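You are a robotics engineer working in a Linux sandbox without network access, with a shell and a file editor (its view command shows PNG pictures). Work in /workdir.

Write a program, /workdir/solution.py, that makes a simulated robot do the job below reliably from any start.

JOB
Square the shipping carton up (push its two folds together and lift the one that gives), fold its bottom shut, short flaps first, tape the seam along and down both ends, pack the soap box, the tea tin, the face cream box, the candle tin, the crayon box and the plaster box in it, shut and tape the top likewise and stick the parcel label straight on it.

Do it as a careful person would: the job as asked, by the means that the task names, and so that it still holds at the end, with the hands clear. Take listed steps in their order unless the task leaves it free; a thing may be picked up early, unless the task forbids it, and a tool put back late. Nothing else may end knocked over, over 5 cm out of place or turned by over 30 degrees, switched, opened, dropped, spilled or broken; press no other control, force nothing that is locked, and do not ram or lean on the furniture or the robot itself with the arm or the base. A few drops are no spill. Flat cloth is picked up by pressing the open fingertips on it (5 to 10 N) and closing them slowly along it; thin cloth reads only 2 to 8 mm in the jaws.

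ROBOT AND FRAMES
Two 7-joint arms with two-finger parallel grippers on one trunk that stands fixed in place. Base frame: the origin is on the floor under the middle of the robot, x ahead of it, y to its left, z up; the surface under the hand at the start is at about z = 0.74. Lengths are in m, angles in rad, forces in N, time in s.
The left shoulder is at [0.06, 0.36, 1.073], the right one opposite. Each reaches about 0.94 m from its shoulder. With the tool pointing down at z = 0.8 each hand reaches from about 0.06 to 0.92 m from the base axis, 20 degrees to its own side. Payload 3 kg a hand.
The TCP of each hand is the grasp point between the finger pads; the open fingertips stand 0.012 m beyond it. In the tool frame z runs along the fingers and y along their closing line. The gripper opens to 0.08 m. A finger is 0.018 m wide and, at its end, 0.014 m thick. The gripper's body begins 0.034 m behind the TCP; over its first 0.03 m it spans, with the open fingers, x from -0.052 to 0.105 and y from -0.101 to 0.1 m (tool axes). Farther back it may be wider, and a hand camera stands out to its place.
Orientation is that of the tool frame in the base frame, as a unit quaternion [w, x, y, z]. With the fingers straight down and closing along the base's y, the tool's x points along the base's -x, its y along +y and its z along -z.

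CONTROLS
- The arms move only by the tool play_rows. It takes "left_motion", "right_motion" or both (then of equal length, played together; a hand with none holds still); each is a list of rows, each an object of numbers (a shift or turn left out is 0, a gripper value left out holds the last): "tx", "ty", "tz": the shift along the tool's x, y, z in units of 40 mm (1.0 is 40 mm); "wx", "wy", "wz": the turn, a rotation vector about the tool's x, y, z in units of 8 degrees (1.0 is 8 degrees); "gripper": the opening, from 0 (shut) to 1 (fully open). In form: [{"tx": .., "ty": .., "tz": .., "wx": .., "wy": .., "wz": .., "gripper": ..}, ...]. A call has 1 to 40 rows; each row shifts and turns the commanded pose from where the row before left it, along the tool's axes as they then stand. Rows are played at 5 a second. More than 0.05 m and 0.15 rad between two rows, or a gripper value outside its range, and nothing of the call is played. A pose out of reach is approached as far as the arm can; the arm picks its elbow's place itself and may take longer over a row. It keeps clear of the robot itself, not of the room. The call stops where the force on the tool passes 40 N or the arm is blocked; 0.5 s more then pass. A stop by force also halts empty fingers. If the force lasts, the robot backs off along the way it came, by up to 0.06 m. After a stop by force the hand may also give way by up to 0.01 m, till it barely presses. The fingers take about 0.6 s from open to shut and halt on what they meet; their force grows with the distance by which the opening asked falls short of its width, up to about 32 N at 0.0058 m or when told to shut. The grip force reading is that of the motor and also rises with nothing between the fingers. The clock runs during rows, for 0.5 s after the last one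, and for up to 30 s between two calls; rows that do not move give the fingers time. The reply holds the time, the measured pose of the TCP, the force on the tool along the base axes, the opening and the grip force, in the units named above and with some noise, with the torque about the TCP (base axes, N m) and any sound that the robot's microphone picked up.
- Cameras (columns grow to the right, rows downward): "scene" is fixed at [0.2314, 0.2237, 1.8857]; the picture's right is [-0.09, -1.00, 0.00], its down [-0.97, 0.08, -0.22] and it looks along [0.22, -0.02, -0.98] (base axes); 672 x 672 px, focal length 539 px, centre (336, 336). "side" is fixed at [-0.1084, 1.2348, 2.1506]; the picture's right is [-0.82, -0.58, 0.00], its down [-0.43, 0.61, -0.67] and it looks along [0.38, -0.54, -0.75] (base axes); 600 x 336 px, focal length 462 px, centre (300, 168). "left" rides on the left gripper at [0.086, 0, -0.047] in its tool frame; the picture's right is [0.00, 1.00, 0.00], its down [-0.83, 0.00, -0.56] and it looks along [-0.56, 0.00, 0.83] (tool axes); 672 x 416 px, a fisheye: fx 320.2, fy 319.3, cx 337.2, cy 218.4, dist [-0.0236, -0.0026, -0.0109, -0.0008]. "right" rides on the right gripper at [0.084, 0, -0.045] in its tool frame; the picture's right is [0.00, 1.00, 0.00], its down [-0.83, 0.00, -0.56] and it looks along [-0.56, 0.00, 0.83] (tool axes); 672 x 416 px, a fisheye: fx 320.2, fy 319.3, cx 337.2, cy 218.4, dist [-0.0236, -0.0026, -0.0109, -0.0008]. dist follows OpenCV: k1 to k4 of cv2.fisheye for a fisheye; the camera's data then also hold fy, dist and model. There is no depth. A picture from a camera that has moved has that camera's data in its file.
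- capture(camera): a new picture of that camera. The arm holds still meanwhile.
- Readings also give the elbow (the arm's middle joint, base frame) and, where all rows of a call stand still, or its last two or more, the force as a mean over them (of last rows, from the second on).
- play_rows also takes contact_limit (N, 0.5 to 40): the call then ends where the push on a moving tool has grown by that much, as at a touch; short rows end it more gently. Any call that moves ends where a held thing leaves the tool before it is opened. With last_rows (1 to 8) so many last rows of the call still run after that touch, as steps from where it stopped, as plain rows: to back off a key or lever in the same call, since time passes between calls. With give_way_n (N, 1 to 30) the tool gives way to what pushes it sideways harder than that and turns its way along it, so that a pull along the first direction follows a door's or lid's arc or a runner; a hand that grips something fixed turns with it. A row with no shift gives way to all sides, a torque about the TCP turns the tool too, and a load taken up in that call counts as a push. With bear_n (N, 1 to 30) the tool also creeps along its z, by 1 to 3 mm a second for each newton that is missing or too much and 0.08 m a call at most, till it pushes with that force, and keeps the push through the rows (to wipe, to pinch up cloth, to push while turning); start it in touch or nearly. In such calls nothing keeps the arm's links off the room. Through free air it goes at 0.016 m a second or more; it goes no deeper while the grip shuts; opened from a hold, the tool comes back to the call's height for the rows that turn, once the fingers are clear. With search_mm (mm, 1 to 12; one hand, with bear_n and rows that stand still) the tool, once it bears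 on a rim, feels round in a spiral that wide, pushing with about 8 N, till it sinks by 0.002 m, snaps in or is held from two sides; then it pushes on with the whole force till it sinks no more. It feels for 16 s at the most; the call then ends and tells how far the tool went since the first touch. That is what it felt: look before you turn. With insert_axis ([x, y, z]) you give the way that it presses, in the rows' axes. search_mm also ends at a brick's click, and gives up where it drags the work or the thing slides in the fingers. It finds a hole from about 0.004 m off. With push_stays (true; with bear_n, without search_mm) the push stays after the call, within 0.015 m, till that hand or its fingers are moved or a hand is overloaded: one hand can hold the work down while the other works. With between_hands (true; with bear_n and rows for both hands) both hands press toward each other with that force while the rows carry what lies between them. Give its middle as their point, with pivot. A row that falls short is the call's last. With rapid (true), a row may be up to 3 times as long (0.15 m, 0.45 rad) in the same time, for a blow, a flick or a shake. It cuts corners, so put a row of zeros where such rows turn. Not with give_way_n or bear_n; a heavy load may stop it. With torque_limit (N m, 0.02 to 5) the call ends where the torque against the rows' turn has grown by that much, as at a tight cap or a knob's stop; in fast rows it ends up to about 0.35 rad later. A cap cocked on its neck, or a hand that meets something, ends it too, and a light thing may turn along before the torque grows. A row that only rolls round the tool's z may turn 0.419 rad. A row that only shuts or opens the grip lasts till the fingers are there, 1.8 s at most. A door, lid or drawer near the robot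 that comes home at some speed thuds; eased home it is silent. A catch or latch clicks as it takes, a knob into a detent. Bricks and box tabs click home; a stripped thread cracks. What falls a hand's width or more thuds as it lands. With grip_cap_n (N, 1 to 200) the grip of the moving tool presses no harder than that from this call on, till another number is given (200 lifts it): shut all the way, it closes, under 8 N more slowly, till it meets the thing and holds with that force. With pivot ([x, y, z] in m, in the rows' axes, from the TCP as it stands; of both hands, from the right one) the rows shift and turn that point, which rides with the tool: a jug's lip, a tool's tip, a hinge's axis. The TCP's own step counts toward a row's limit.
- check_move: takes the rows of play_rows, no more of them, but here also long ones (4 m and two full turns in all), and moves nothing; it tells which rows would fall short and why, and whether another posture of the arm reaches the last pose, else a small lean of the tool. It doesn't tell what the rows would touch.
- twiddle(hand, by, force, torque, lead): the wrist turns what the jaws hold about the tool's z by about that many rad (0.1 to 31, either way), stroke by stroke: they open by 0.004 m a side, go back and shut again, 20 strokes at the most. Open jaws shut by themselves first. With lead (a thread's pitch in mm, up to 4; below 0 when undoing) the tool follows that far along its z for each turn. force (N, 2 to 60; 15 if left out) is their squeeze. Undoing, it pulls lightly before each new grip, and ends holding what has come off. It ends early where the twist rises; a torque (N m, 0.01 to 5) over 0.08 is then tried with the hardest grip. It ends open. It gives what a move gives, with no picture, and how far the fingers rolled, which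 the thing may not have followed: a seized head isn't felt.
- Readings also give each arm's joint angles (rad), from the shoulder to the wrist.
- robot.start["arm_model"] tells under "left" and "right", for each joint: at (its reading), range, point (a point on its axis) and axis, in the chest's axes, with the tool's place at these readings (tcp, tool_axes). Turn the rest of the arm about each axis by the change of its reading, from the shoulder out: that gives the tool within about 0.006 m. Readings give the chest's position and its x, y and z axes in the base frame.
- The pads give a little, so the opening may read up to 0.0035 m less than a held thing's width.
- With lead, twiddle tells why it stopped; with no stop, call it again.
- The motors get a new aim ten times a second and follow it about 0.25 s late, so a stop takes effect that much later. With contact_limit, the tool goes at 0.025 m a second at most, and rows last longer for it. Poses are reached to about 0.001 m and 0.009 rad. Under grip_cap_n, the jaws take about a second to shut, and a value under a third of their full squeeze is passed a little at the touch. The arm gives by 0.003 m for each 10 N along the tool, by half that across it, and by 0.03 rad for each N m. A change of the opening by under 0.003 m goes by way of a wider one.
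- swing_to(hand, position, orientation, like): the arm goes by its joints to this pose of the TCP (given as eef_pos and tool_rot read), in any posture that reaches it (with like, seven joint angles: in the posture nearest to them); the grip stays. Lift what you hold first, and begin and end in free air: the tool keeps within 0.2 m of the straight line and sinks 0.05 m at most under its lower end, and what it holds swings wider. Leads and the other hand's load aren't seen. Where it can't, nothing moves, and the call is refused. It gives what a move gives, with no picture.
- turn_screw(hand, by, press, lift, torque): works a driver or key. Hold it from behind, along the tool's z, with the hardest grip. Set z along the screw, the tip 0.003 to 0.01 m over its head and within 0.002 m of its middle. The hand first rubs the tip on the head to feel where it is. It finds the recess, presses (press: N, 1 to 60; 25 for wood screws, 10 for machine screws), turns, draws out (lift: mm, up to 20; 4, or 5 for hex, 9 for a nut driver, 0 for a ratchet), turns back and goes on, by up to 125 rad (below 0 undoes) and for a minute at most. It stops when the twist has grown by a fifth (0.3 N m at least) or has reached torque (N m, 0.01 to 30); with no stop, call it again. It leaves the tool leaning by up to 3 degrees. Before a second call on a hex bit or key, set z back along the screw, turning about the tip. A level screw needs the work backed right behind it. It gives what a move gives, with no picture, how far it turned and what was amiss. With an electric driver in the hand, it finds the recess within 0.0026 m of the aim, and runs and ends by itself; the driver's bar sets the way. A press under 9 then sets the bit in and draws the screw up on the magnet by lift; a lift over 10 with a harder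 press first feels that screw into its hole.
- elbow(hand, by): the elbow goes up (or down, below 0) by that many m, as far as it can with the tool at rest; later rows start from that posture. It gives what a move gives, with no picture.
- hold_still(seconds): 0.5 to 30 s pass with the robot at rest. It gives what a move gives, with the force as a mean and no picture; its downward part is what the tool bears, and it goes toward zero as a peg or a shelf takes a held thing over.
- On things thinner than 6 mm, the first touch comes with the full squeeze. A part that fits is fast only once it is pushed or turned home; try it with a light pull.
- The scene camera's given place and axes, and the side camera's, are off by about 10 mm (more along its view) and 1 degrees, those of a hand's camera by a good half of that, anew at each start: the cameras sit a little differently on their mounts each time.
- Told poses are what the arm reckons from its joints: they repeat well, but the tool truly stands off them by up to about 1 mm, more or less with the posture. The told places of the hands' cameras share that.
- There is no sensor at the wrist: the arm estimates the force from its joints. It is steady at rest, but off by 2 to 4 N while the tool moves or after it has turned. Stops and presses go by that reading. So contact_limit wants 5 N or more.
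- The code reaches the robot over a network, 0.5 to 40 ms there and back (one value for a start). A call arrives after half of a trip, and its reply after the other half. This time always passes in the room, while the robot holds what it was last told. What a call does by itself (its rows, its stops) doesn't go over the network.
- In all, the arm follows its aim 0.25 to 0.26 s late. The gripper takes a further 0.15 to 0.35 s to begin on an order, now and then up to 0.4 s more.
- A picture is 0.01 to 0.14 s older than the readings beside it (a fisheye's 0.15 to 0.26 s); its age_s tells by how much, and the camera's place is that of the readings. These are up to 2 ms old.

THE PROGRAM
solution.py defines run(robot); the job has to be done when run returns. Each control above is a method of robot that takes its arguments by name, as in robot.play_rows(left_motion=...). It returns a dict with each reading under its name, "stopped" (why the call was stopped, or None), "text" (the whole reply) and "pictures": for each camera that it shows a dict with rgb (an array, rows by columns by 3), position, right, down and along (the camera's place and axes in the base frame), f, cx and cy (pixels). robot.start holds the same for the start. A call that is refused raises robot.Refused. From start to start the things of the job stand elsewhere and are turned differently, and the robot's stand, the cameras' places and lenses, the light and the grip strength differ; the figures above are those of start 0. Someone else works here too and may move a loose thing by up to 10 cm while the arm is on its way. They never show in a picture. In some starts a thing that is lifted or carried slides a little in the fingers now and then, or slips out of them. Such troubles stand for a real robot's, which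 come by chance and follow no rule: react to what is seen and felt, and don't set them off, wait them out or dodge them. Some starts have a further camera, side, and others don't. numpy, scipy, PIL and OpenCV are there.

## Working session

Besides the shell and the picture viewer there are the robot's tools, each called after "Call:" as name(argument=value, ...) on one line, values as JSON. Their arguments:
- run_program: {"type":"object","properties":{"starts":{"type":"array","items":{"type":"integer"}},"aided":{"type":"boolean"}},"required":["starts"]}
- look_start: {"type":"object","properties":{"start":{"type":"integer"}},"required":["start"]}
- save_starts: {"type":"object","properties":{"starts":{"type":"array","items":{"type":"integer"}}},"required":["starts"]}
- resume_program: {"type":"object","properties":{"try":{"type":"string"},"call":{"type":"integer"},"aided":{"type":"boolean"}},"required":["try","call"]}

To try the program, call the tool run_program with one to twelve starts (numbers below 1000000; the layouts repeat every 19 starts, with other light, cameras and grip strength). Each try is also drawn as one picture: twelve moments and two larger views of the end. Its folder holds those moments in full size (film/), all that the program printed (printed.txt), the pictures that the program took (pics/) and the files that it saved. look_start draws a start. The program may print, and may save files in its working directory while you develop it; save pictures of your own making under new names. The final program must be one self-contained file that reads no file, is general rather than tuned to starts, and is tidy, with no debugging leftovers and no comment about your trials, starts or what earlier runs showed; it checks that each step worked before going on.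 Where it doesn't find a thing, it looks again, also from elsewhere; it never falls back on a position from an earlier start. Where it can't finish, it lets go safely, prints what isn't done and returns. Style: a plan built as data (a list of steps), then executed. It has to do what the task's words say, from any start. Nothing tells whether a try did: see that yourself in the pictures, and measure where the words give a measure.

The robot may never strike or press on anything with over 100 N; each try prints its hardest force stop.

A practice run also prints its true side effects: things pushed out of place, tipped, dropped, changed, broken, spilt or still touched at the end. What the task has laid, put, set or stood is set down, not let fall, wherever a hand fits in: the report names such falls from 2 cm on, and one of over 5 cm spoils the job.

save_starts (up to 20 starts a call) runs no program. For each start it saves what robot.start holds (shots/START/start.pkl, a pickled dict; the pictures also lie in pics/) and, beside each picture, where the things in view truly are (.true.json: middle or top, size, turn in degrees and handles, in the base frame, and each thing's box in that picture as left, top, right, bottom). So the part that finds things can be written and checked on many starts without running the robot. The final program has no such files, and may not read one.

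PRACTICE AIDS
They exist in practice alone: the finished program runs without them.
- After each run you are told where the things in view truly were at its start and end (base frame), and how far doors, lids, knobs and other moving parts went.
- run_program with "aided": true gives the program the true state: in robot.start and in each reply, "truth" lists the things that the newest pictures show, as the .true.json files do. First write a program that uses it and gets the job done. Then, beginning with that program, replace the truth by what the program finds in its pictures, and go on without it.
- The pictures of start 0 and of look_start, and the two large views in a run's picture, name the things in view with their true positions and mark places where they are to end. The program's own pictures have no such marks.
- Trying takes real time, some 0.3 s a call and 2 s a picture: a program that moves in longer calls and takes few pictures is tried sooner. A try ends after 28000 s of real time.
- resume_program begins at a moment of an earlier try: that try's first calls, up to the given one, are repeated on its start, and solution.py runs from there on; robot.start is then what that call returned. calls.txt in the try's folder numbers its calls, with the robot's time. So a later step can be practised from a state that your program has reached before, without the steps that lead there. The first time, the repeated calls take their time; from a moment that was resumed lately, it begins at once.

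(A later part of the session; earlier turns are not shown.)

```bash
cd /workdir && cat src/a_base.py src/b_arm.py
```

```text
"""Sets up a flat shipping carton, tapes its bottom, packs it, tapes its top and labels it.

The file has four parts: geometry, motion (Arm, Rig), sight (View, Eyes) and the job, whose
steps are listed in PLAN at the end.  Poses are 4 x 4 matrices in the base frame, lengths are
in metres, and angles are in degrees except for joint angles.
"""
import itertools
import math
from collections import namedtuple

import cv2
import numpy as np
from scipy.ndimage import maximum_filter1d
from scipy.optimize import least_squares
from scipy.spatial.transform import Rotation

# ---------------------------------------------------------------------------- geometry

X, Y, Z = np.eye(3)
HANDS = ("left", "right")
inv, norm = np.linalg.inv, np.linalg.norm


class Trouble(Exception):
    """A step did not come out as it should."""


def vec(*values):
    return np.array(values, float)


def unit(v):
    return v / norm(v, axis=-1, keepdims=True)


def sin(angle):
    return np.sin(np.radians(angle))


def cos(angle):
    return np.cos(np.radians(angle))


def pose(position=(0, 0, 0), rotation=np.eye(3)):
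    matrix = np.eye(4)
    matrix[:3, :3], matrix[:3, 3] = rotation, position
    return matrix


def shift(x=0.0, y=0.0, z=0.0):
    return pose((x, y, z))


def turn(axis, angle):
    return pose(rotation=Rotation.from_rotvec(axis * math.radians(angle)).as_matrix())


def level(x, y, z, yaw):
    """An upright frame, turned about the vertical."""
    return shift(x, y, z) @ turn(Z, yaw)


def axes(z, x):
    """The frame with this z axis whose x axis lies nearest to x."""
    z = unit(z)
    x = unit(x - z * (x @ z))
    return pose(rotation=np.column_stack([x, np.cross(z, x), z]))


def yaw_of(frame):
    return math.degrees(math.atan2(frame[1, 0], frame[0, 0]))


def wrap(angle, period=360):
    return (angle + period / 2) % period - period / 2


def apply(frame, points):
    return np.asarray(points) @ frame[:3, :3].T + frame[:3, 3]


def apart(a, b):
    """The distance and the angle between two poses."""
    cosine = (np.trace(a[:3, :3].T @ b[:3, :3]) - 1) / 2
    return norm(a[:3, 3] - b[:3, 3]), math.degrees(math.acos(np.clip(cosine, -1, 1)))


def between(a, b, share):
    swing = Rotation.from_matrix(a[:3, :3].T @ b[:3, :3]).as_rotvec()
    return pose(a[:3, 3] + share * (b[:3, 3] - a[:3, 3]),
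                a[:3, :3] @ Rotation.from_rotvec(swing * share).as_matrix())


def sweep(start, end, step):
    """Evenly spaced values from start to end, no farther apart than step."""
    return np.linspace(start, end, math.ceil(abs(end - start) / step) + 1)


class Box:
    """A solid between two corners of a frame."""

    def __init__(self, frame, low, high):
        low, high = vec(*low), vec(*high)
        self.frame, self.half = frame @ pose((low + high) / 2), np.abs(high - low) / 2

    def local(self, points):
        return (points - self.frame[:3, 3]) @ self.frame[:3, :3]

    def distance(self, points):
        beyond = np.abs(self.local(points)) - self.half
        return norm(np.maximum(beyond, 0), axis=-1) + np.minimum(beyond.max(-1), 0)

    def hides(self, eye, points):
        """Which of the points lie behind this box, as seen from the eye."""
        start, half = self.local(eye), np.maximum(self.half - 0.0012, 0.0002)
        way = self.local(points) - start + 1e-12
        a, b = (-half - start) / way, (half - start) / way
        enters, leaves = np.minimum(a, b).max(-1), np.maximum(a, b).min(-1)
        return (enters < leaves) & (enters < 1) & (leaves > 0)


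# ---------------------------------------------------------------------------- the things

TABLE = 0.74
TABLE_DEPTH, TABLE_WIDTH = 0.76, 1.2
TRAY_FLOOR = TABLE + 0.004

# The carton's inside.  Its frames have x along its length and y across it.
LENGTH, WIDTH, HEIGHT, CARD = 0.24, 0.17, 0.102, 0.0035
FLAT_TOP = 0.0125
LABEL_LENGTH, LABEL_WIDTH, FEEDER_TOP = 0.114, 0.076, TABLE + 0.075

# A pair of flaps: their outward direction, their hinges' distance from the middle and height
# over the rim, their length, and half their width.
Flaps = namedtuple("Flaps", "out hinge height length half")
SHORT = Flaps(X, (LENGTH + CARD) / 2, -0.004, 0.0815, 0.082)
LONG = Flaps(Y, (WIDTH + CARD) / 2, 0.0, 0.085, 0.12)
UPRIGHT_RIM = TABLE + CARD / 2 + HEIGHT
UPTURNED_RIM = TABLE + LONG.length + HEIGHT
FLOOR = TABLE + 0.0075

# The tape gun's frame: the middle of its handle, x toward the roller, z up as it lies.
GUN_HEIGHT = TABLE + 0.029
ROLL, ROLL_RADIUS, CORE_RADIUS = vec(0.130, 0.026, 0.024), 0.054, 0.037
ROLLER, ROLLER_RADIUS = vec(0.235, -0.033, 0), 0.012
BLADE = vec(0.2255, -0.006, 0)

# What is packed; row and side give its place along and across the carton.
Item = namedtuple("Item", "name colour size round row side")
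SOAP = Item("soap box", "yellow", (0.075, 0.048, 0.028), False, -1, 1)
TEA = Item("tea tin", "green", (0.050, 0.050, 0.042), True, 1, -1)
CREAM = Item("face cream box", "pink", (0.048, 0.048, 0.042), False, -1, -1)
CANDLE = Item("candle tin", "purple", (0.052, 0.052, 0.034), True, 0, -1)
CRAYONS = Item("crayon box", "orange", (0.078, 0.045, 0.020), False, 1, 1)
PLASTERS = Item("plaster box", "blue", (0.070, 0.044, 0.026), False, 0, 1)


# ---------------------------------------------------------------------------- motion

TIP, FINGER_WIDTH, FINGER, OPEN = 0.012, 0.018, 0.014, 0.08
DOWN = axes(-Z, -X)
ROW_TIME, TOP_SPEED, TOP_SPIN = 0.2, 0.24, 42


def beads(a, b, radius):
    """Balls (x, y, z, radius) in a row; the robot and its load are modelled by these."""
    count = int(norm(np.subtract(a, b)) / radius * 1.2) + 2
    return [(*centre, radius) for centre in np.linspace(a, b, count)]


def placed(frame, balls):
    return np.column_stack([apply(frame, balls[:, :3]), balls[:, 3]])


def clearance(balls, boxes):
    return np.min([(box.distance(balls[..., :3]) - balls[..., 3]).min(-1) for box in boxes], axis=0)


def spacing(one, two):
    a, b = one[..., :, None, :], two[..., None, :, :]
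    return (norm(a[..., :3] - b[..., :3], axis=-1) - a[..., 3] - b[..., 3]).min((-1, -2))


def hand_balls(opening=OPEN):
    fingers = [(0, side * (opening / 2 + y), z, radius) for side in (-1, 1)
               for y, z, radius in ((0.007, 0.002, 0.011), (0.016, -0.02, 0.013))]
    return np.array(fingers + beads((0, -0.08, -0.056), (0, 0.08, -0.056), 0.024)
                    + beads((0, -0.075, -0.08), (0, 0.075, -0.08), 0.031)
                    + [(-0.034, 0, -0.064, 0.024), (0.089, 0, -0.057, 0.017), (0.052, 0, -0.082, 0.014)])


def steps(start, path, speed=TOP_SPEED, spin=TOP_SPIN):
    """The poses, one for each row, that lead from start through the path."""
    return [between(a, b, share) for a, b in zip([start, *path], path)
            for share in np.linspace(0, 1, row_count(a, b, speed, spin) + 1)[1:]]


def row_count(a, b, speed, spin):
    distance, angle = apart(a, b)
    return max(1, math.ceil(max(distance / speed, angle / spin) / ROW_TIME - 1e-6))


class Arm:
    """A model of one arm, to foresee its joints.  Joints come as arrays of n postures by 7."""

    JOINTS = ((0, 0, 0), (0, 0, -90), (0, 0.316, 90), (0.0825, 0, 90),
              (-0.0825, 0.384, -90), (0, 0, 90), (0.088, 0, 90), (0, 0.207, 0))
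    LINKS = (beads((0, 0, -0.3), (0, 0, -0.05), 0.07),
             beads((0, 0, -0.07), (0, 0, 0.07), 0.06) + beads((0, -0.07, 0.03), (0, -0.16, 0), 0.06),
             beads((0, 0, -0.14), (0, 0, -0.07), 0.06) + beads((0.03, 0.03, -0.04), (0.08, 0.05, 0), 0.056),
             beads((0, 0, -0.06), (0, 0, 0.06), 0.056) + beads((-0.04, 0.04, 0.03), (-0.0825, 0.1, 0), 0.056),
             beads((0, 0, -0.28), (0, 0, -0.21), 0.056) + beads((0, 0.06, -0.17), (0, 0.085, -0.05), 0.032)
             + beads((0, 0.04, 0), (0, 0.08, 0), 0.05),
             beads((0, 0, -0.01), (0, 0, 0.015), 0.048) + beads((0.088, 0.04, 0), (0.088, -0.015, 0), 0.045),
             beads((0, 0, 0.03), (0, 0, 0.075), 0.043) + beads((0.03, 0.03, 0.082), (0.05, 0.05, 0.082), 0.024))

    def __init__(self, hand, model, chest):
        self.mirror = m = 1 if hand == "right" else -1
        self.signs = vec(m, 1, m, -1, m, -1, m)
        self.zeros = vec(0, 0, 0, 0, 0, 4, m, 4 - m) * math.pi / 4
        self.low, self.high = np.transpose(model["range"])
        self.shoulder = vec(*chest) + model["point"][0]
        self.offsets = [turn(X, twist) @ shift(a, 0, d) for a, d, twist in self.JOINTS]
        self.shape = np.concatenate(self.LINKS)
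        self.owner = [k for k, link in enumerate(self.LINKS) for _ in link]

    def frames(self, joints):
        angles = np.pad(joints * self.signs, ((0, 0), (0, 1))) + self.zeros
        spins = np.tile(np.eye(4), angles.shape + (1, 1))
        spins[..., 0, 0] = spins[..., 1, 1] = np.cos(angles)
        spins[..., 1, 0], spins[..., 0, 1] = np.sin(angles), -np.sin(angles)
        frame = pose(self.shoulder)
        for k, offset in enumerate(self.offsets):
            spins[:, k] = frame = frame @ offset @ spins[:, k]
        return spins

    def balls(self, joints, carried=np.zeros((0, 4))):
        """The links, and with them what is carried in the tool's frame."""
        shape = np.concatenate([self.shape, carried])
        frames = self.frames(joints)[:, self.owner + [7] * len(carried)]
        centres = np.einsum("nkij,kj->nki", frames[..., :3, :3], shape[:, :3]) + frames[..., :3, 3]
        return np.concatenate([centres, np.broadcast_to(shape[:, 3:], centres.shape[:2] + (1,))], -1)

    def margin(self, joints):
        return np.minimum(joints - self.low, self.high - joints).min(-1)

    def follow(self, joints, path):
        """The joints along a path, when they move as little as they can, and the worst miss."""
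        trail, miss = [], np.zeros(len(joints))
        for goal in path:
            for _ in range(3):
                frames = self.frames(joints)
                tool, spin = frames[:, 7], frames[:, :7, :3, 2] * self.signs[:, None]
                twist = goal[:3, :3] @ tool[:, :3, :3].transpose(0, 2, 1)
                twist = (twist - twist.transpose(0, 2, 1))[:, (2, 0, 1), (1, 2, 0)] / 2
                error = np.concatenate([goal[:3, 3] - tool[:, :3, 3], twist], 1)
                rates = np.concatenate([np.cross(spin, tool[:, None, :3, 3] - frames[:, :7, :3, 3]), spin], 2)
                for _ in range(2):
                    damped = rates.transpose(0, 2, 1) @ rates + 1e-4 * np.eye(6)
                    change = (rates @ np.linalg.solve(damped, error[..., None]))[..., 0]
                    rates[(joints + change < self.low) | (joints + change > self.high)] = 0
                change /= np.maximum(1, np.abs(change).max(1, keepdims=True) / 0.4)
                joints = np.clip(joints + change, self.low, self.high)
            miss = np.maximum(miss, norm(error, axis=1))
            trail.append(joints)
        return np.array(trail), miss

    def postures(self, tool):
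        """Postures all round the elbow's circle that put the tool at this pose."""
        m, z = self.mirror, tool[:3, 2]
        q7 = np.linspace(self.low[6], self.high[6], 400)
        x6 = -np.cos(q7)[:, None] * tool[:3, 0] + np.sin(m * q7)[:, None] * tool[:3, 1]
        wrist = tool[:3, 3] - 0.207 * z - 0.088 * x6 - self.shoulder
        span, way = norm(wrist, axis=1), unit(wrist)
        upper, fore = math.hypot(0.316, 0.0825), math.hypot(0.384, 0.0825)
        found = []
        with np.errstate(invalid="ignore"):
            at_wrist, at_shoulder = (np.arccos((a * a + span ** 2 - b * b) / (2 * a * span)) + math.asin(0.0825 / a)
                                     for a, b in ((fore, upper), (upper, fore)))
            aside, ahead = (way * x6).sum(1), way @ z
            for flip in (1, -1):
                q6 = np.arctan2(aside, ahead) + flip * np.arccos(np.cos(at_wrist) / np.hypot(aside, ahead))
                z5 = np.cos(q6)[:, None] * z + np.sin(q6)[:, None] * x6
                z4, z6 = unit(np.cross(way, z5)), np.cross(x6, z)
                z3 = np.cos(at_shoulder)[:, None] * way - np.sin(at_shoulder)[:, None] * np.cross(z4, way)
                q5 = np.arctan2((np.cross(z4, z6) * z5).sum(1), (z4 * z6).sum(1))
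                for lean in (1, -1):
                    q1 = np.arctan2(lean * z3[:, 1], lean * z3[:, 0])
                    z2 = np.column_stack([-np.sin(q1), np.cos(q1), 0 * q1])
                    q3 = np.arctan2((np.cross(z2, z4) * z3).sum(1), (z2 * z4).sum(1))
                    found.append(np.column_stack([m * q1, lean * np.arccos(z3[:, 2]), m * q3,
                                                  at_wrist + at_shoulder, m * q5, q6, q7]))
            found = np.concatenate(found)
            return found[(self.margin(found) > 0) & (np.abs(found[:, 2]) < 1.6)]


# How a hand gets somewhere: rows, a swing (pose, joints) or None, more rows; the joints foreseen.
Way = namedtuple("Way", "strain before swing after trail")


class Rig:
    """Moves the hands through poses given in the base frame."""

    def __init__(self, robot):
        self.robot, self.reply = robot, robot.start
        self.arms = {h: Arm(h, robot.start["arm_model"][h], robot.start["chest position"]) for h in HANDS}
        self.aim = {hand: self.tool(hand) for hand in HANDS}
        self.load = {hand: np.zeros((0, 4)) for hand in HANDS}
        self.room = {"table": [Box(shift(z=TABLE), (-0.3, -1, -0.2), (1.3, 1.5, 0))]}
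        self.heard = []

    def tool(self, hand):
        w, x, y, z = self.reply[hand + "_tool_rot"]
        return pose(self.reply[hand + "_eef_pos"], Rotation.from_quat([x, y, z, w]).as_matrix())

    def joints(self, hand):
        return np.array([self.reply[hand + "_joint angles"]])

    def force(self, hand):
        return vec(*self.reply[hand + "_force"])

    def opening(self, hand):
        return self.reply[hand + "_opening"]

    def boxes(self, but=()):
        return [box for name, boxes in self.room.items() if name not in but for box in boxes]

    def carried(self, hand):
        return np.concatenate([hand_balls(self.opening(hand)), self.load[hand]])

    def body(self, hand, joints=None):
        return self.arms[hand].balls(self.joints(hand) if joints is None else joints, self.carried(hand))

    def note(self, reply):
        self.reply = reply
        for text in reply["text"].splitlines():
            if text.startswith("heard:"):
                self.heard += text[6:].replace(",", " ").split()

    def wait(self, seconds=0.5):
        self.note(self.robot.hold_still(seconds=seconds))

    def jaws(self, hand, opening):
        self.note(self.robot.play_rows(**{hand + "_motion": [{"gripper": min(opening / OPEN, 1)}]}))
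        return self.opening(hand)

    def play(self, poses, jaws=None, **options):
        """Plays a row for each pose.  False if it ended at a touch that was asked for."""
        count = max(map(len, poses.values()))
        for first in range(0, count, 40):
            motions = {}
            for hand, path in poses.items():
                rows = motions[hand + "_motion"] = []
                for k in range(first, min(first + 40, count)):
                    goal = path[min(k, len(path) - 1)]
                    step, self.aim[hand] = inv(self.aim[hand]) @ goal, goal
                    values = np.r_[step[:3, 3] / 0.04, Rotation.from_matrix(step[:3, :3]).as_rotvec(True) / 8]
                    rows.append(dict(zip(("tx", "ty", "tz", "wx", "wy", "wz"), values.tolist())))
                    if jaws and hand in jaws:
                        rows[-1]["gripper"] = min(jaws[hand] / OPEN, 1)
            self.note(self.robot.play_rows(**motions, **options))
            short = any(apart(self.tool(hand), self.aim[hand])[0] > 0.025 for hand in poses)
            if self.reply["stopped"] or short:
                self.aim.update({hand: self.tool(hand) for hand in poses})
                if "contact_limit" in options:
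                    return False
                raise Trouble(self.reply["stopped"] or "an arm fell short of its aim")
        return True

    def go(self, left=None, right=None, speed=TOP_SPEED, spin=TOP_SPIN, jaws=None, **options):
        """Moves straight from pose to pose; two hands keep in step."""
        paths = {hand: list(np.reshape(path, (-1, 4, 4)))
                 for hand, path in zip(HANDS, (left, right)) if path is not None}
        poses = {hand: [self.aim[hand]] for hand in paths}
        for k in range(max(map(len, paths.values()))):
            legs = {hand: (poses[hand][-1], path[min(k, len(path) - 1)]) for hand, path in paths.items()}
            count = max(row_count(a, b, speed, spin) for a, b in legs.values())
            for hand, (a, b) in legs.items():
                poses[hand] += [between(a, b, (n + 1) / count) for n in range(count)]
        return self.play({hand: path[1:] for hand, path in poses.items()}, jaws, **options)

    def rise(self, *hands, by=0.06, **options):
        self.go(**{hand: shift(z=by) @ self.aim[hand] for hand in hands}, **options)

    def reach(self, left=None, right=None, jaws=None):
        """Brings the hands through free air to where their paths begin, in postures that suit the paths."""
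        paths = {hand: list(np.reshape(path, (-1, 4, 4)))
                 for hand, path in zip(HANDS, (left, right)) if path is not None}
        ways = {hand: self.way(hand, path, len(paths) == 1) for hand, path in paths.items()}
        groups = [tuple(ways)]
        if len(ways) == 2:
            one, two = (self.body(hand, ways[hand].trail) for hand in HANDS)
            times = np.arange(max(len(one), len(two)))
            together = spacing(one[np.minimum(times, len(one) - 1)], two[np.minimum(times, len(two) - 1)])
            if together.min() < min(0.03, *together[[0, -1]]) - 0.005 or any(w.swing for w in ways.values()):
                left_first = min(spacing(one, two[0]).min(), spacing(one[-1], two).min())
                right_first = min(spacing(one[0], two).min(), spacing(one, two[-1]).min())
                groups = [("left",), ("right",)][::1 if left_first > right_first else -1]
        for group in groups:
            self.play({hand: ways[hand].before for hand in group}, jaws)
            for hand in group:
                if ways[hand].swing:
                    self.swing(hand, *ways[hand].swing)
                    if ways[hand].after:
                        self.play({hand: ways[hand].after})
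        for hand, path in paths.items():
            if apart(self.tool(hand), path[0])[0] > 0.005:
                self.wait()
            if apart(self.tool(hand), path[0])[0] > 0.005:
                self.aim[hand] = self.tool(hand)
                self.go(**{hand: path[0]})

    def swing(self, hand, goal, like):
        x, y, z, w = Rotation.from_matrix(goal[:3, :3]).as_quat().tolist()
        self.note(self.robot.swing_to(hand=hand, position=goal[:3, 3].tolist(), orientation=[w, x, y, z],
                                      like=like.tolist()))
        self.aim[hand] = self.tool(hand) if self.reply["stopped"] else goal
        if self.reply["stopped"]:
            raise Trouble(self.reply["stopped"])

    def strain(self, hand, trail, miss):
        """For each of n trails: 0 if it is followed well clear of the joints' ends and of the room."""
        arm = self.arms[hand]
        links = arm.balls(trail.reshape(-1, 7))[:, len(arm.LINKS[0]) + 4:]
        room = clearance(links, self.boxes(but=("carton",))).reshape(trail.shape[:2]).min(0)
        return (50 * np.maximum(miss - 0.002, 0) + np.maximum(0.1 - arm.margin(trail).min(0), 0)
                + 10 * np.maximum(0.02 - room, 0))

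    def crowding(self, hand, balls, alone):
        """0 if the balls, given along a way, keep clear of the room and of a hand that stays."""
        gaps = [clearance(balls[:, -len(self.carried(hand)):], self.boxes())]
        if alone:
            gaps.append(spacing(balls, self.body(HANDS[hand == "left"])[0]))
        return 10 * sum(max(min(0.025, *gap[[0, -1]]) - 0.003 - gap.min(), 0) for gap in gaps)

    def way(self, hand, path, alone):
        """The plainest way to the path's beginning that leaves the arm fit for the path."""
        arm, start, goal, now = self.arms[hand], self.aim[hand], path[0], self.joints(hand)
        path, best = steps(goal, path), Way(np.inf, *[None] * 4)
        for route in self.routes(start, goal):
            rows = steps(start, route)
            sweeps = np.array([placed(row, self.carried(hand)) for row in [start, *rows]])
            if self.crowding(hand, sweeps, alone) > min(best.strain, 0.3):
                continue
            trail, miss = arm.follow(now, [start] + rows + path)
            there = trail[:len(rows) + 1, 0]
            strain = self.strain(hand, trail[len(rows) // 3:], miss)[0] + self.crowding(hand, self.body(hand, there), alone)
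            strain += max(abs(there[-1, 2]) - 1.2, 0)
            if strain < best.strain - 0.01:
                best = Way(strain, rows, None, [], there)
            if strain < 0.03:
                return best
        for lift in (0, 0.08, 0.16):
            up, down = steps(start, [shift(z=lift) @ start]), steps(shift(z=lift) @ goal, [goal])
            ends = arm.postures(shift(z=lift) @ goal)
            if not len(ends):
                continue
            ends, rising = ends[::len(ends) // 60 + 1], arm.follow(now, up)[0]
            trail, miss = arm.follow(ends, down + path)
            swings = np.linspace(rising[-1], ends, 15)
            tips = arm.frames(swings.reshape(-1, 7))[:, 7, :3, 3].reshape(15, -1, 3)
            aside = norm(np.cross(tips - tips[0], unit(tips[-1] - tips[0] + 1e-6)), axis=-1).max(0)
            sinks = tips[[0, -1], :, 2].min(0) - tips[..., 2].min(0)
            strains = (self.strain(hand, np.concatenate([swings[3:], trail]), miss) + (aside > 0.18) + (sinks > 0.04)
                       + 0.02 * np.abs(trail[..., 2]).max(0) + 0.005 * norm(ends - now, axis=1))
            for k in np.argsort(strains)[:8]:
                there = np.concatenate([now, rising[:, 0], swings[:, k], trail[:len(down), k]])
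                strain = strains[k] + self.crowding(hand, self.body(hand, there), alone)
                if strain < best.strain - 0.01:
                    best = Way(strain, up, (shift(z=lift) @ goal, ends[k]), down if lift else [], there)
            if best.strain < 0.1:
                break
        if best.strain > 0.4:
            raise Trouble(f"the {hand} arm finds no clear way")
        return best

    @staticmethod
    def routes(start, goal):
        """Straight, then ever higher, then drawn in toward the robot; turning either way round."""
        spin = Rotation.from_matrix(goal[:3, :3] @ start[:3, :3].T).as_rotvec(True)[2]
        rounds = [0, -math.copysign(360, spin)][:1 + (abs(spin) > 50)]
        top = max(start[2, 3], goal[2, 3])
        for rise, draw in ((None, 0), (0, 0), (0.07, 0), (0.14, 0), (0.04, 0.12), (0.22, 0)):
            a, b = (end if rise is None else shift(z=top + rise - end[2, 3]) @ end for end in (start, goal))
            for extra in rounds:
                middle = [between(a, b, share) for share in (1 / 3, 2 / 3)]
                middle = [pose(m[:3, 3] - draw * X, turn(Z, extra * (k + 1) / 3)[:3, :3] @ m[:3, :3])
                          for k, m in enumerate(middle) if extra or draw]
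                route = [start, a, *middle, b, goal]
                yield [to for at, to in zip(route, route[1:]) if not np.allclose(at, to)] or [goal]
```

```bash
cd /workdir && cat src/c_view.py src/d_find.py src/e_room.py src/f_job.py
```

```text
# ---------------------------------------------------------------------------- sight

# Colours as log(red / green) and log(blue / green), less the same for the table's wood.
COLOURS = {"wood": (0, 0), "grey": (-0.23, 0.37), "yellow": (-0.05, -0.62), "green": (-0.9, -0.03),
           "pink": (0.15, 0.48), "purple": (0.1, 0.95), "orange": (0.3, -0.5), "blue": (-0.7, 0.75)}


class View:
    """One picture of a hand's fisheye camera."""

    def __init__(self, picture, hand, robot_balls):
        self.hand, self.lens = hand, picture
        self.frame = pose(picture["position"]) @ axes(vec(*picture["along"]), vec(*picture["right"]))
        self.centre, self.focal = vec(picture["cx"], picture["cy"]), vec(picture["f"], picture["fy"])
        self.light = np.log(picture["rgb"].astype("f4") + 8)
        rows, columns = self.light.shape[:2]
        pixels = np.stack(np.meshgrid(np.arange(2, columns, 4), np.arange(2, rows, 4)), -1)
        rays, clear = self.rays(pixels), norm(pixels - self.centre, axis=-1) < 330
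        for ball in robot_balls:
            way = ball[:3] - self.eye
            if norm(way) > ball[3] + 0.02:
                clear &= rays @ way < math.sqrt(way @ way - ball[3] ** 2)
        clear[[0, -1]] = False
        self.clear = cv2.resize(clear.astype("f4"), (columns, rows), interpolation=cv2.INTER_NEAREST)
        smooth = cv2.GaussianBlur(self.light, (0, 0), 0.9)
        self.slopes = [cv2.Sobel(smooth, -1, 1 - k, k) / 8 for k in (0, 1)]
        self.masks = {}

    @property
    def eye(self):
        return self.frame[:3, 3]

    def correct(self, mount, wood):
        """Allows for how the camera sits on its mount, and sorts the pixels by colour."""
        self.frame = self.frame @ mount
        light = cv2.GaussianBlur(self.light, (0, 0), 0.8) - wood
        tint, shade = light[..., ::2] - light[..., 1:2], light.mean(-1)
        nearest = np.argmin([((tint - colour) ** 2).sum(-1) for colour in COLOURS.values()], axis=0)
        masks = {name: nearest == k for k, name in enumerate(COLOURS)}
        sample = (self.clear > 0) & (masks["wood"] | (masks["wood"].mean() < 0.03))
        shade -= np.median(shade[sample])
        masks["white"], masks["dark"] = masks["grey"] & (shade > 0.15), masks["grey"] & (shade <= 0.15)
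        self.masks = {name: mask.astype("f4") for name, mask in masks.items()}
        return self

    def bent(self, angle):
        return 1 + sum(k * angle ** (2 * n + 2) for n, k in enumerate(self.lens["dist"]))

    def pixels(self, points):
        local = (points - self.eye) @ self.frame[:3, :3]
        aside = norm(local[..., :2], axis=-1, keepdims=True) + 1e-12
        angle = np.minimum(np.arctan2(aside, local[..., 2:]), 1.4)
        return self.centre + self.focal * local[..., :2] / aside * angle * self.bent(angle)

    def rays(self, pixels):
        aside = (pixels - self.centre) / self.focal + 1e-9
        angle = seen = norm(aside, axis=-1, keepdims=True)
        for _ in range(6):
            angle = np.minimum(seen / self.bent(angle), 1.4)
        return np.concatenate([aside / seen * np.sin(angle), np.cos(angle)], -1) @ self.frame[:3, :3].T

    def sees(self, points, solids=()):
        seen = sample(self.clear, self.pixels(points)) > 0.9
        for solid in solids:
            seen &= ~solid.hides(self.eye, points)
        return seen

    def edge(self, pixels, normals):
        """From 0 to 1, how clearly an edge with the row's normal runs through each pixel."""
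        right, down = (sample(slope, pixels) for slope in self.slopes)
        a, b = normals.T[:, :, None, None]
        step = np.maximum(norm(a * right + b * down, axis=-1) - 2 * norm(b * right - a * down, axis=-1), 0)
        return step / (step + 0.04)


def sample(image, pixels):
    grid = np.float32(pixels if pixels.ndim == 3 else pixels[None])
    return cv2.remap(image, grid, None, cv2.INTER_LINEAR).reshape(pixels.shape[:-1] + image.shape[2:])


def oblong(x0, y0, x1, y1, z=0.0):
    return np.array([(x0, y0, z), (x1, y0, z), (x1, y1, z), (x0, y1, z)], float)


def disc(centre, radius):
    return centre + radius * np.array([(cos(a), sin(a), 0) for a in range(0, 360, 10)])


def line(a, b, step=0.005):
    """A straight edge, cut into short pieces."""
    points = np.linspace(a, b, math.ceil(norm(np.subtract(a, b)) / step - 1e-6) + 1)
    return np.stack([points[:-1], points[1:]], 1)


def outline(corners, step=0.005):
    return np.concatenate([line(a, b, step) for a, b in zip(corners, np.roll(corners, -1, 0))])


def fit(views, model, values, spans, rounds=(1, 0.35, 0.12, 0.04)):
    """Lays a model's edges on the pictures' edges; returns the values and how well they lie.

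    model(*values) gives the pieces of its edges and the solids that may hide them.
    """
    values, spans = vec(*values), vec(*spans)
    ticks = np.linspace(-1, 1, {1: 41, 2: 21, 3: 13, 4: 7}[len(values)])
    grid, middle, quality = np.array(list(itertools.product(ticks, repeat=len(values)))), 60, 0.0
    for share in rounds:
        pieces, solids = model(*values)
        nudged = [model(*(values + nudge))[0].mean(1) for nudge in np.diag(spans * share / 100)]
        score, count = np.zeros(len(grid)), 0
        for view in views:
            seen = view.sees(pieces.mean(1), solids)
            if not seen.any():
                continue
            pixels = view.pixels(pieces[seen].mean(1))
            along = unit(view.pixels(pieces[seen, 1]) - view.pixels(pieces[seen, 0]))
            normals = along[:, ::-1] * (-1, 1)
            rates = np.array([100 * ((view.pixels(n[seen]) - pixels) * normals).sum(1) for n in nudged])
            reach = np.abs(rates).sum(0) + 1e-6
            offsets = reach[:, None, None] * np.linspace(-1, 1, 2 * middle + 1)[:, None]
            edges = view.edge(pixels[:, None] + normals[:, None] * offsets, normals)
            edges = maximum_filter1d(edges, 2 * (middle // len(ticks) // 2) + 1, axis=1)
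            index = np.rint(middle * (1 + grid @ rates / reach)).astype(int)
            score += edges[np.arange(len(edges)), index].sum(1)
            count += len(edges)
        if count:
            values, quality = values + grid[score.argmax()] * spans * share, score.max() / count
    return values, quality


def fit_frame(views, frame, pieces, solids=(), reach=0.012, angle=5):
    """fit for a rigid thing that may have slid and turned on the table."""
    def model(x, y, yaw):
        placed = level(x, y, frame[2, 3], yaw)
        return apply(placed, pieces), [Box(placed @ s.frame, -s.half, s.half) for s in solids]

    (x, y, yaw), quality = fit(views, model, (*frame[:2, 3], yaw_of(frame)), (reach, reach, angle))
    return level(x, y, frame[2, 3], yaw), quality


class TopView:
    """The pictures laid onto a level plane."""

    def __init__(self, views, z, low=(0.1, -0.75), high=(1.1, 0.85), cell=0.004):
        self.views, self.z, self.cell = views, z, cell
        self.xs, self.ys = (np.arange(a, b, cell) for a, b in zip(low, high))
        self.points = np.stack(np.broadcast_arrays(self.xs, self.ys[:, None], z), -1)
        self.pixels = [view.pixels(self.points) for view in views]
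        self.weights = [(sample(view.clear, pixels) > 0.9) / norm(self.points - view.eye, axis=-1) ** 6
                        for view, pixels in zip(views, self.pixels)]

    def blend(self, layers):
        return np.float32(sum(w * layer for w, layer in zip(self.weights, layers)) / (sum(self.weights) + 1e-9))

    def colour(self, name):
        return self.blend(sample(view.masks[name], pixels) for view, pixels in zip(self.views, self.pixels))

    def strokes(self):
        """The edges, as the cosine and sine of twice their normals' angle."""
        layers = []
        for view, pixels in zip(self.views, self.pixels):
            shade = cv2.GaussianBlur(sample(view.light.mean(-1), pixels), (0, 0), 0.7)
            slope = (cv2.Sobel(shade, -1, 1, 0) + 1j * cv2.Sobel(shade, -1, 0, 1)) / 8
            layers.append(slope ** 2 / (np.abs(slope) ** 2 + 0.02 ** 2))
        parts = [self.blend(part(layer) for layer in layers) for part in (np.real, np.imag)]
        return [part - cv2.GaussianBlur(part, (0, 0), 5) for part in parts]

    def search(self, layers, kernels, yaws):
        """The frame at which kernels(yaw) agree best with the layers, and how well."""
        best = (None, -np.inf)
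        for yaw in yaws:
            score = sum(cv2.filter2D(layer, -1, kernel, borderType=cv2.BORDER_CONSTANT)
                        for layer, kernel in zip(layers, kernels(yaw)))
            row, column = np.unravel_index(score.argmax(), score.shape)
            if score[row, column] > best[1]:
                best = level(self.xs[column], self.ys[row], self.z, yaw), score[row, column]
        return best

    def find_patches(self, patches, yaws):
        """Searches for a pattern of (colour, weight, polygon); it scores each colour's share."""
        size = int(max(norm(shape[:, :2], axis=1).max() for _, _, shape in patches) / self.cell) + 2
        names = sorted({name for name, _, _ in patches})

        def kernels(yaw):
            drawn = {name: np.zeros((2 * size + 1,) * 2, "f4") for name in names}
            for name, weight, shape in patches:
                corners = np.int32(16 * (apply(turn(Z, yaw), shape)[:, :2] / self.cell + size))
                patch = cv2.fillPoly(np.zeros_like(drawn[name]), [corners], 1, shift=4)
                drawn[name] += weight * patch / patch.sum()
            return drawn.values()

        return self.search([self.colour(name) for name in names], kernels, yaws)

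    def find_edges(self, pieces, yaws):
        size = int(norm(pieces[..., :2], axis=-1).max() / self.cell) + 3

        def kernels(yaw):
            turned = apply(turn(Z, yaw), pieces)
            columns, rows = np.rint(turned.mean(1)[:, :2] / self.cell + size).astype(int).T
            along = unit(turned[:, 1] - turned[:, 0])
            drawn = np.zeros((2 * size + 1,) * 2, "c8")
            drawn[rows, columns] = -(along[:, 0] + 1j * along[:, 1]) ** 2 / len(pieces)
            return [cv2.GaussianBlur(part.copy(), (0, 0), 0.6) for part in (drawn.real, drawn.imag)]

        return self.search(self.strokes(), kernels, yaws)


def wood_colour(views):
    light = np.concatenate([view.light[view.clear > 0][::7] for view in views])
    warmth = light[:, 0] - light[:, 2]
    return np.median(light[warmth > np.percentile(warmth, 85) - 0.2], axis=0)


def camera_mounts(views):
    """How each hand's camera sits off its told place: rays to the same spot have to meet."""
    top, spots = TopView(views, TABLE + 0.04, (0.2, -0.65), (1.05, 0.8), 0.0012), []
    for view, pixels in zip(views, top.pixels):
        shade = cv2.normalize(np.exp(view.light.mean(-1) / 2), None, 0, 255, cv2.NORM_MINMAX)
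        clear = sample(cv2.erode(view.clear, np.ones((13, 13))), pixels)
        keys, looks = cv2.SIFT_create(1500, contrastThreshold=0.02).detectAndCompute(
            np.uint8(sample(shade, pixels)), np.uint8(clear))
        points = sample(np.float32(top.points), np.array([key.pt for key in keys]) - 0.25)
        spots.append((unit(points - view.eye) @ view.frame[:3, :3], looks))
    pairs = np.unique([(i, j, *spots[i][0][best.queryIdx], *spots[j][0][best.trainIdx])
                       for i, j in itertools.combinations(range(len(views)), 2)
                       for best, second in cv2.BFMatcher().knnMatch(spots[i][1], spots[j][1], k=2)
                       if best.distance < 0.72 * second.distance], axis=0)

    def mounts(values):
        return {hand: pose(v[:3], Rotation.from_rotvec(v[3:]).as_matrix())
                for hand, v in zip(HANDS, values.reshape(2, 6))}

    def meeting(values, pairs):
        """By how many pixels each pair of rays miss each other, and at what height."""
        mount = mounts(values)
        frames = np.array([view.frame @ mount[view.hand] for view in views])
        one, two = frames[pairs[:, :2].astype(int).T]
        a = np.einsum("nij,nj->ni", one[:, :3, :3], pairs[:, 2:5])
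        b = np.einsum("nij,nj->ni", two[:, :3, :3], pairs[:, 5:])
        base, normal = two[:, :3, 3] - one[:, :3, 3], np.cross(a, b)
        far_a, far_b = ((np.cross(base, ray) * normal).sum(1) / (normal ** 2).sum(1) for ray in (b, a))
        miss = views[0].focal[0] * (base * unit(normal)).sum(1) / np.hypot(far_a, far_b)
        return miss, one[:, 2, 3] + far_a * a[:, 2]

    values, usual = np.zeros(12), np.tile([0.006] * 3 + [0.008] * 3, 2)
    miss, height = meeting(values, pairs)
    pairs = pairs[(np.abs(miss) < 20) & (height > TABLE - 0.06) & (height < TABLE + 0.3)]
    if len(pairs) < 60:
        raise Trouble("the pictures show too little to set the hands' cameras by")
    for leeway in (4, 1, 0.4):
        values = least_squares(lambda v: np.r_[meeting(v, pairs)[0], 0.4 * v / usual], values,
                               loss="cauchy", f_scale=leeway, x_scale=usual).x
    return mounts(values)


def find_table(top):
    """The frame at the table's near left corner."""
    wood = top.colour("wood")

    def rise(profile):
        return np.convolve(profile, [1] * 8 + [-1] * 8, "same")

    ahead = rise(wood[np.abs(top.ys) < 0.4].mean(0))[top.xs < 0.6]
    aside = rise(wood[:, np.abs(top.xs - 0.6) < 0.15].mean(1))
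    sides = np.interp(top.ys - TABLE_WIDTH, top.ys, aside) - aside
    return shift(top.xs[ahead.argmax()], top.ys[np.where(top.ys > 0.35, sides, 0).argmax()], TABLE)


def find_tray(top):
    inner, outer = oblong(-0.16, -0.095, 0.16, 0.095), oblong(-0.18, -0.115, 0.18, 0.115)
    frame, score = top.find_patches([("wood", -3, inner), ("wood", 2, outer), ("dark", 0.5, inner),
                                     *((c, 4, inner) for c in ("yellow", "green", "pink", "purple"))],
                                    range(0, 180, 4))
    return frame if score > 0.5 else None


def find_leaflet(top):
    """The middle of the leaflet's foot, with x pointing under it."""
    frame, score = top.find_patches([("grey", 1, oblong(0, -0.21, 0.02, 0.21)),
                                     ("white", 0.5, oblong(0, -0.21, 0.15, 0.21)),
                                     ("wood", 1, oblong(-0.02, -0.21, 0, 0.21))], range(-30, 31, 2))
    return frame if score > 1.5 else None


GUN_EDGES = np.concatenate([outline(disc(ROLL, ROLL_RADIUS)), outline(disc(ROLL, CORE_RADIUS)),
                            *(line((-0.06, y, z), (0.055, y, z), 0.003)
                              for y in (-0.011, 0.011) for z in (-0.017, 0.017)),
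                            line((-0.06, -0.011, 0.017), (-0.06, 0.011, 0.017), 0.002)])
GUN_SOLIDS = [Box(pose(), (-0.06, -0.011, -0.017), (0.06, 0.011, 0.017)),
              Box(pose(ROLL), (-0.04, -0.04, -0.048), (0.04, 0.04, 0))]


def find_gun(views, **area):
    top = TopView(views, GUN_HEIGHT + 0.02, **area)
    frame, score = top.find_patches([("blue", 1, disc(ROLL, CORE_RADIUS)), ("orange", 2, disc(ROLL, ROLL_RADIUS)),
                                     ("orange", -1, disc(ROLL, CORE_RADIUS)),
                                     ("blue", 1, oblong(-0.06, -0.011, 0.06, 0.011))], range(0, 360, 4))
    if score < 1.6:
        return None
    frame[2, 3] = GUN_HEIGHT
    return fit_frame(views, frame, GUN_EDGES, GUN_SOLIDS)[0]


def find_label(views, z, **area):
    """The label's middle, with x along it and pointing away from the robot."""
    a, b = LABEL_LENGTH / 2, LABEL_WIDTH / 2
    paper = oblong(-a, -b, a, b)
    frame, score = TopView(views, z, **area).find_patches(
        [("white", 2, paper), ("white", -1.7, oblong(-a - 0.014, -b - 0.014, a + 0.014, b + 0.014))],
        range(-90, 90, 6))
    return fit_frame(views, frame, outline(paper, 0.003), reach=0.008)[0] if score > 0.45 else None


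def flat_edges():
    """The flat carton from above, in the frame of the long wall that lies on the table."""
    left, joint, right = -LENGTH / 2, WIDTH - LENGTH / 2, WIDTH + LENGTH / 2
    pieces = []
    for flaps, a, b, z in ((SHORT, left, joint, 0.007), (LONG, joint, right, FLAT_TOP)):
        crease = HEIGHT / 2 + flaps.height
        edge = crease + flaps.length
        pieces += [line((a, y, z), (b, y, FLAT_TOP)) for y in (-edge, -crease, crease, edge)]
        pieces += [line((a, -edge, z), (a, edge, z)), line((b, -edge, FLAT_TOP), (b, edge, FLAT_TOP))]
    return np.concatenate(pieces)


def find_flat(views, **area):
    frame, score = TopView(views, TABLE + 0.011, cell=0.003, **area).find_edges(flat_edges(), range(0, 360, 2))
    frame[2, 3] = TABLE
    frame, quality = fit_frame(views, frame, flat_edges(), reach=0.008, angle=2.5)
    return frame, score, quality


def furniture(table):
    """The rack at the table's right end and the shelf over its far side."""
    return {"rack": [Box(table, (-1, -TABLE_WIDTH - 0.02, -0.7), (0.8, -2, 1.3))],
            "shelf": [Box(table, (0.58, 1, 0.56), (1, -2, 0.9))]}


def tray_boxes(tray):
    return [Box(shift(z=TABLE - tray[2, 3]) @ tray, (-0.162, -0.097, 0), (0.162, 0.097, 0.016)),
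            Box(shift(z=TABLE - tray[2, 3]) @ tray, (-0.14, -0.08, 0), (0.14, 0.08, 0.046))]


def leaflet_boxes(leaflet):
    return [Box(leaflet @ turn(Y, 20), (0, -0.215, 0), (0.03, 0.215, 0.283))]


def gun_boxes(gun):
    return [Box(gun, (-0.06, -0.012, -0.029), (0.08, 0.012, 0.018)),
            Box(gun, (0.076, -0.03, -0.029), (0.184, 0.08, 0.029)),
            Box(gun, (0.17, -0.046, -0.029), (0.248, 0, 0.029))]


def feeder_boxes(label):
    return [Box(label, (-0.034, -0.06, TABLE - FEEDER_TOP), (0.085, 0.06, 0))]


# ---------------------------------------------------------------------------- the hands' poses
# Each is given in the frame of the thing worked on; side is -1 or 1 along the axis in question.


def fingertip(point, facing, x=0.0, y=0.0):
    """The pose that has the spot (x, y) of the plane through the fingertips' ends at point."""
    return pose(point) @ facing @ shift(-x, -y, -TIP)


def lifted(frame, by):
    return shift(z=by) @ frame


def stop_pose(press):
    """The left hand, with the edges of its fingertips against the lower layer of the left fold."""
    return fingertip((press - LENGTH / 2, 0, 0.0028), turn(Y, -10) @ DOWN, x=-FINGER_WIDTH / 2)


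def raise_pose(angle, under, press=None):
    """The right hand, when the short walls stand at angle.

    The outer finger pushes and lifts the right fold, with its tip this far under the crease;
    the inner fingertip bears on the top once that is over 0.0104.  On the way up the left wall
    meets the left hand's body, which shifts the carton to the right.
    """
    slide = np.interp(angle, (55, 90), (0, 0.021))
    if press is None:
        press = np.interp(angle, (2, 8, 20, 40, 88, 100), (0.004, 0.011, 0.009, 0.005, 0.005, 0.002))
    beyond = max(CARD * sin(angle) - 0.001, 0) * (under > CARD) - under * min(cos(angle), 0) / sin(angle)
    point = (LENGTH / 2 + slide + WIDTH * cos(angle) + beyond - press, 0, CARD + WIDTH * sin(angle) - under)
    return fingertip(point, turn(Y, 10) @ axes(-Z, -Y), y=-OPEN / 2)


def squeeze_pose(side, half, swing):
    """Open fingertips on a wall; both hands swing about the x axis to tumble the carton."""
    facing = turn(X, swing) @ turn(Y, 40 * side) @ axes(-Z, side * X)
    return fingertip(side * half * X, facing, x=-FINGER_WIDTH / 2)


def flap_point(flaps, side, angle, radius, outside=0.0):
    """A point on the middle line of a flap that is folded inward by angle."""
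    out = side * flaps.out
    return (out * (flaps.hinge - radius * sin(angle) + outside * cos(angle))
            + Z * (flaps.height + radius * cos(angle) + outside * sin(angle)))


def tuck_pose(side, angle):
    """An open hand whose inner finger folds a short flap."""
    radius = np.interp(angle, (0, 60, 90, 135), (0.05, 0.04, 0.032, 0.04))
    finger = OPEN / 2 + np.interp(angle, (85, 100), (FINGER, 0))
    return fingertip(flap_point(SHORT, side, angle, radius, CARD / 2) + side * finger * X + 0.026 * Y, axes(-Z, -Y))


def spread_pose(flaps, side, angle):
    """An open hand whose inner finger draws a flap outward."""
    point = flap_point(flaps, side, angle, 0.06, -CARD / 2) + side * flaps.out * OPEN / 2
    return fingertip(point, axes(-Z, flaps.out - X - Y))


def pin_pose():
    """The left hand, leaning away, with a finger on the end of each short flap."""
    return fingertip((0, -0.01, -0.002), turn(X, -35) @ axes(-Z, -Y), x=-FINGER_WIDTH / 2)


def push_pose(angle):
    """The shut right hand, leaning, on the edge and at last on the face of the near long flap."""
    radius = np.interp(angle, (45, 90), (LONG.length - 0.001, 0.06))
    lower = np.interp(angle, (45, 60), (0, FINGER - 0.001))
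    return fingertip(flap_point(LONG, -1, angle, radius - lower, CARD / 2) + 0.066 * X,
                     turn(X, 45) @ axes(-Z, X), y=-lower)


def hold_pose(angle):
    """The open left hand folds the far long flap with one finger, and ends with one on each flap."""
    finger = 0.03 + np.interp(angle, (75, 90), (FINGER, FINGER / 2))
    return fingertip(flap_point(LONG, 1, angle, 0.05, CARD / 2) + finger * Y - 0.06 * X, DOWN)


def brace_pose():
    """The left hand, leaning away, on the far flap beside the tape's track."""
    return fingertip((0, 0.072, CARD / 2), turn(X, -40) @ axes(-Z, Y), x=FINGER_WIDTH / 2)


GUN_GRIP = shift(0.045, 0, 0.010) @ turn(Y, -35) @ axes(-Z, X)
GUN_BALLS = np.array(beads((-0.045, 0, 0), (0.06, 0, 0), 0.02) + beads((0.18, -0.01, 0), ROLLER, 0.026)
                     + [(*point, 0.028) for point in disc(ROLL * (1, 1, 0), 0.03)[::6]])


def gun_pose(x, z, lean, part=ROLLER):
    """The upright gun with this part at (x, 0, z), leaning toward -x, the way it runs."""
    return shift(x, 0, z) @ turn(Y, -lean) @ axes(-Y, -Z) @ pose(-part)


def look_pose(target, bearing, slope, distance):
    """The hand whose camera faces along bearing and slope, and has the target above its fingers."""
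    facing = turn(Z, bearing) @ turn(Y, slope - 64) @ DOWN
    eye = target - distance * vec(cos(bearing) * cos(slope), sin(bearing) * cos(slope), -sin(slope))
    return pose(eye) @ facing @ shift(-0.085, 0, 0.046)
```

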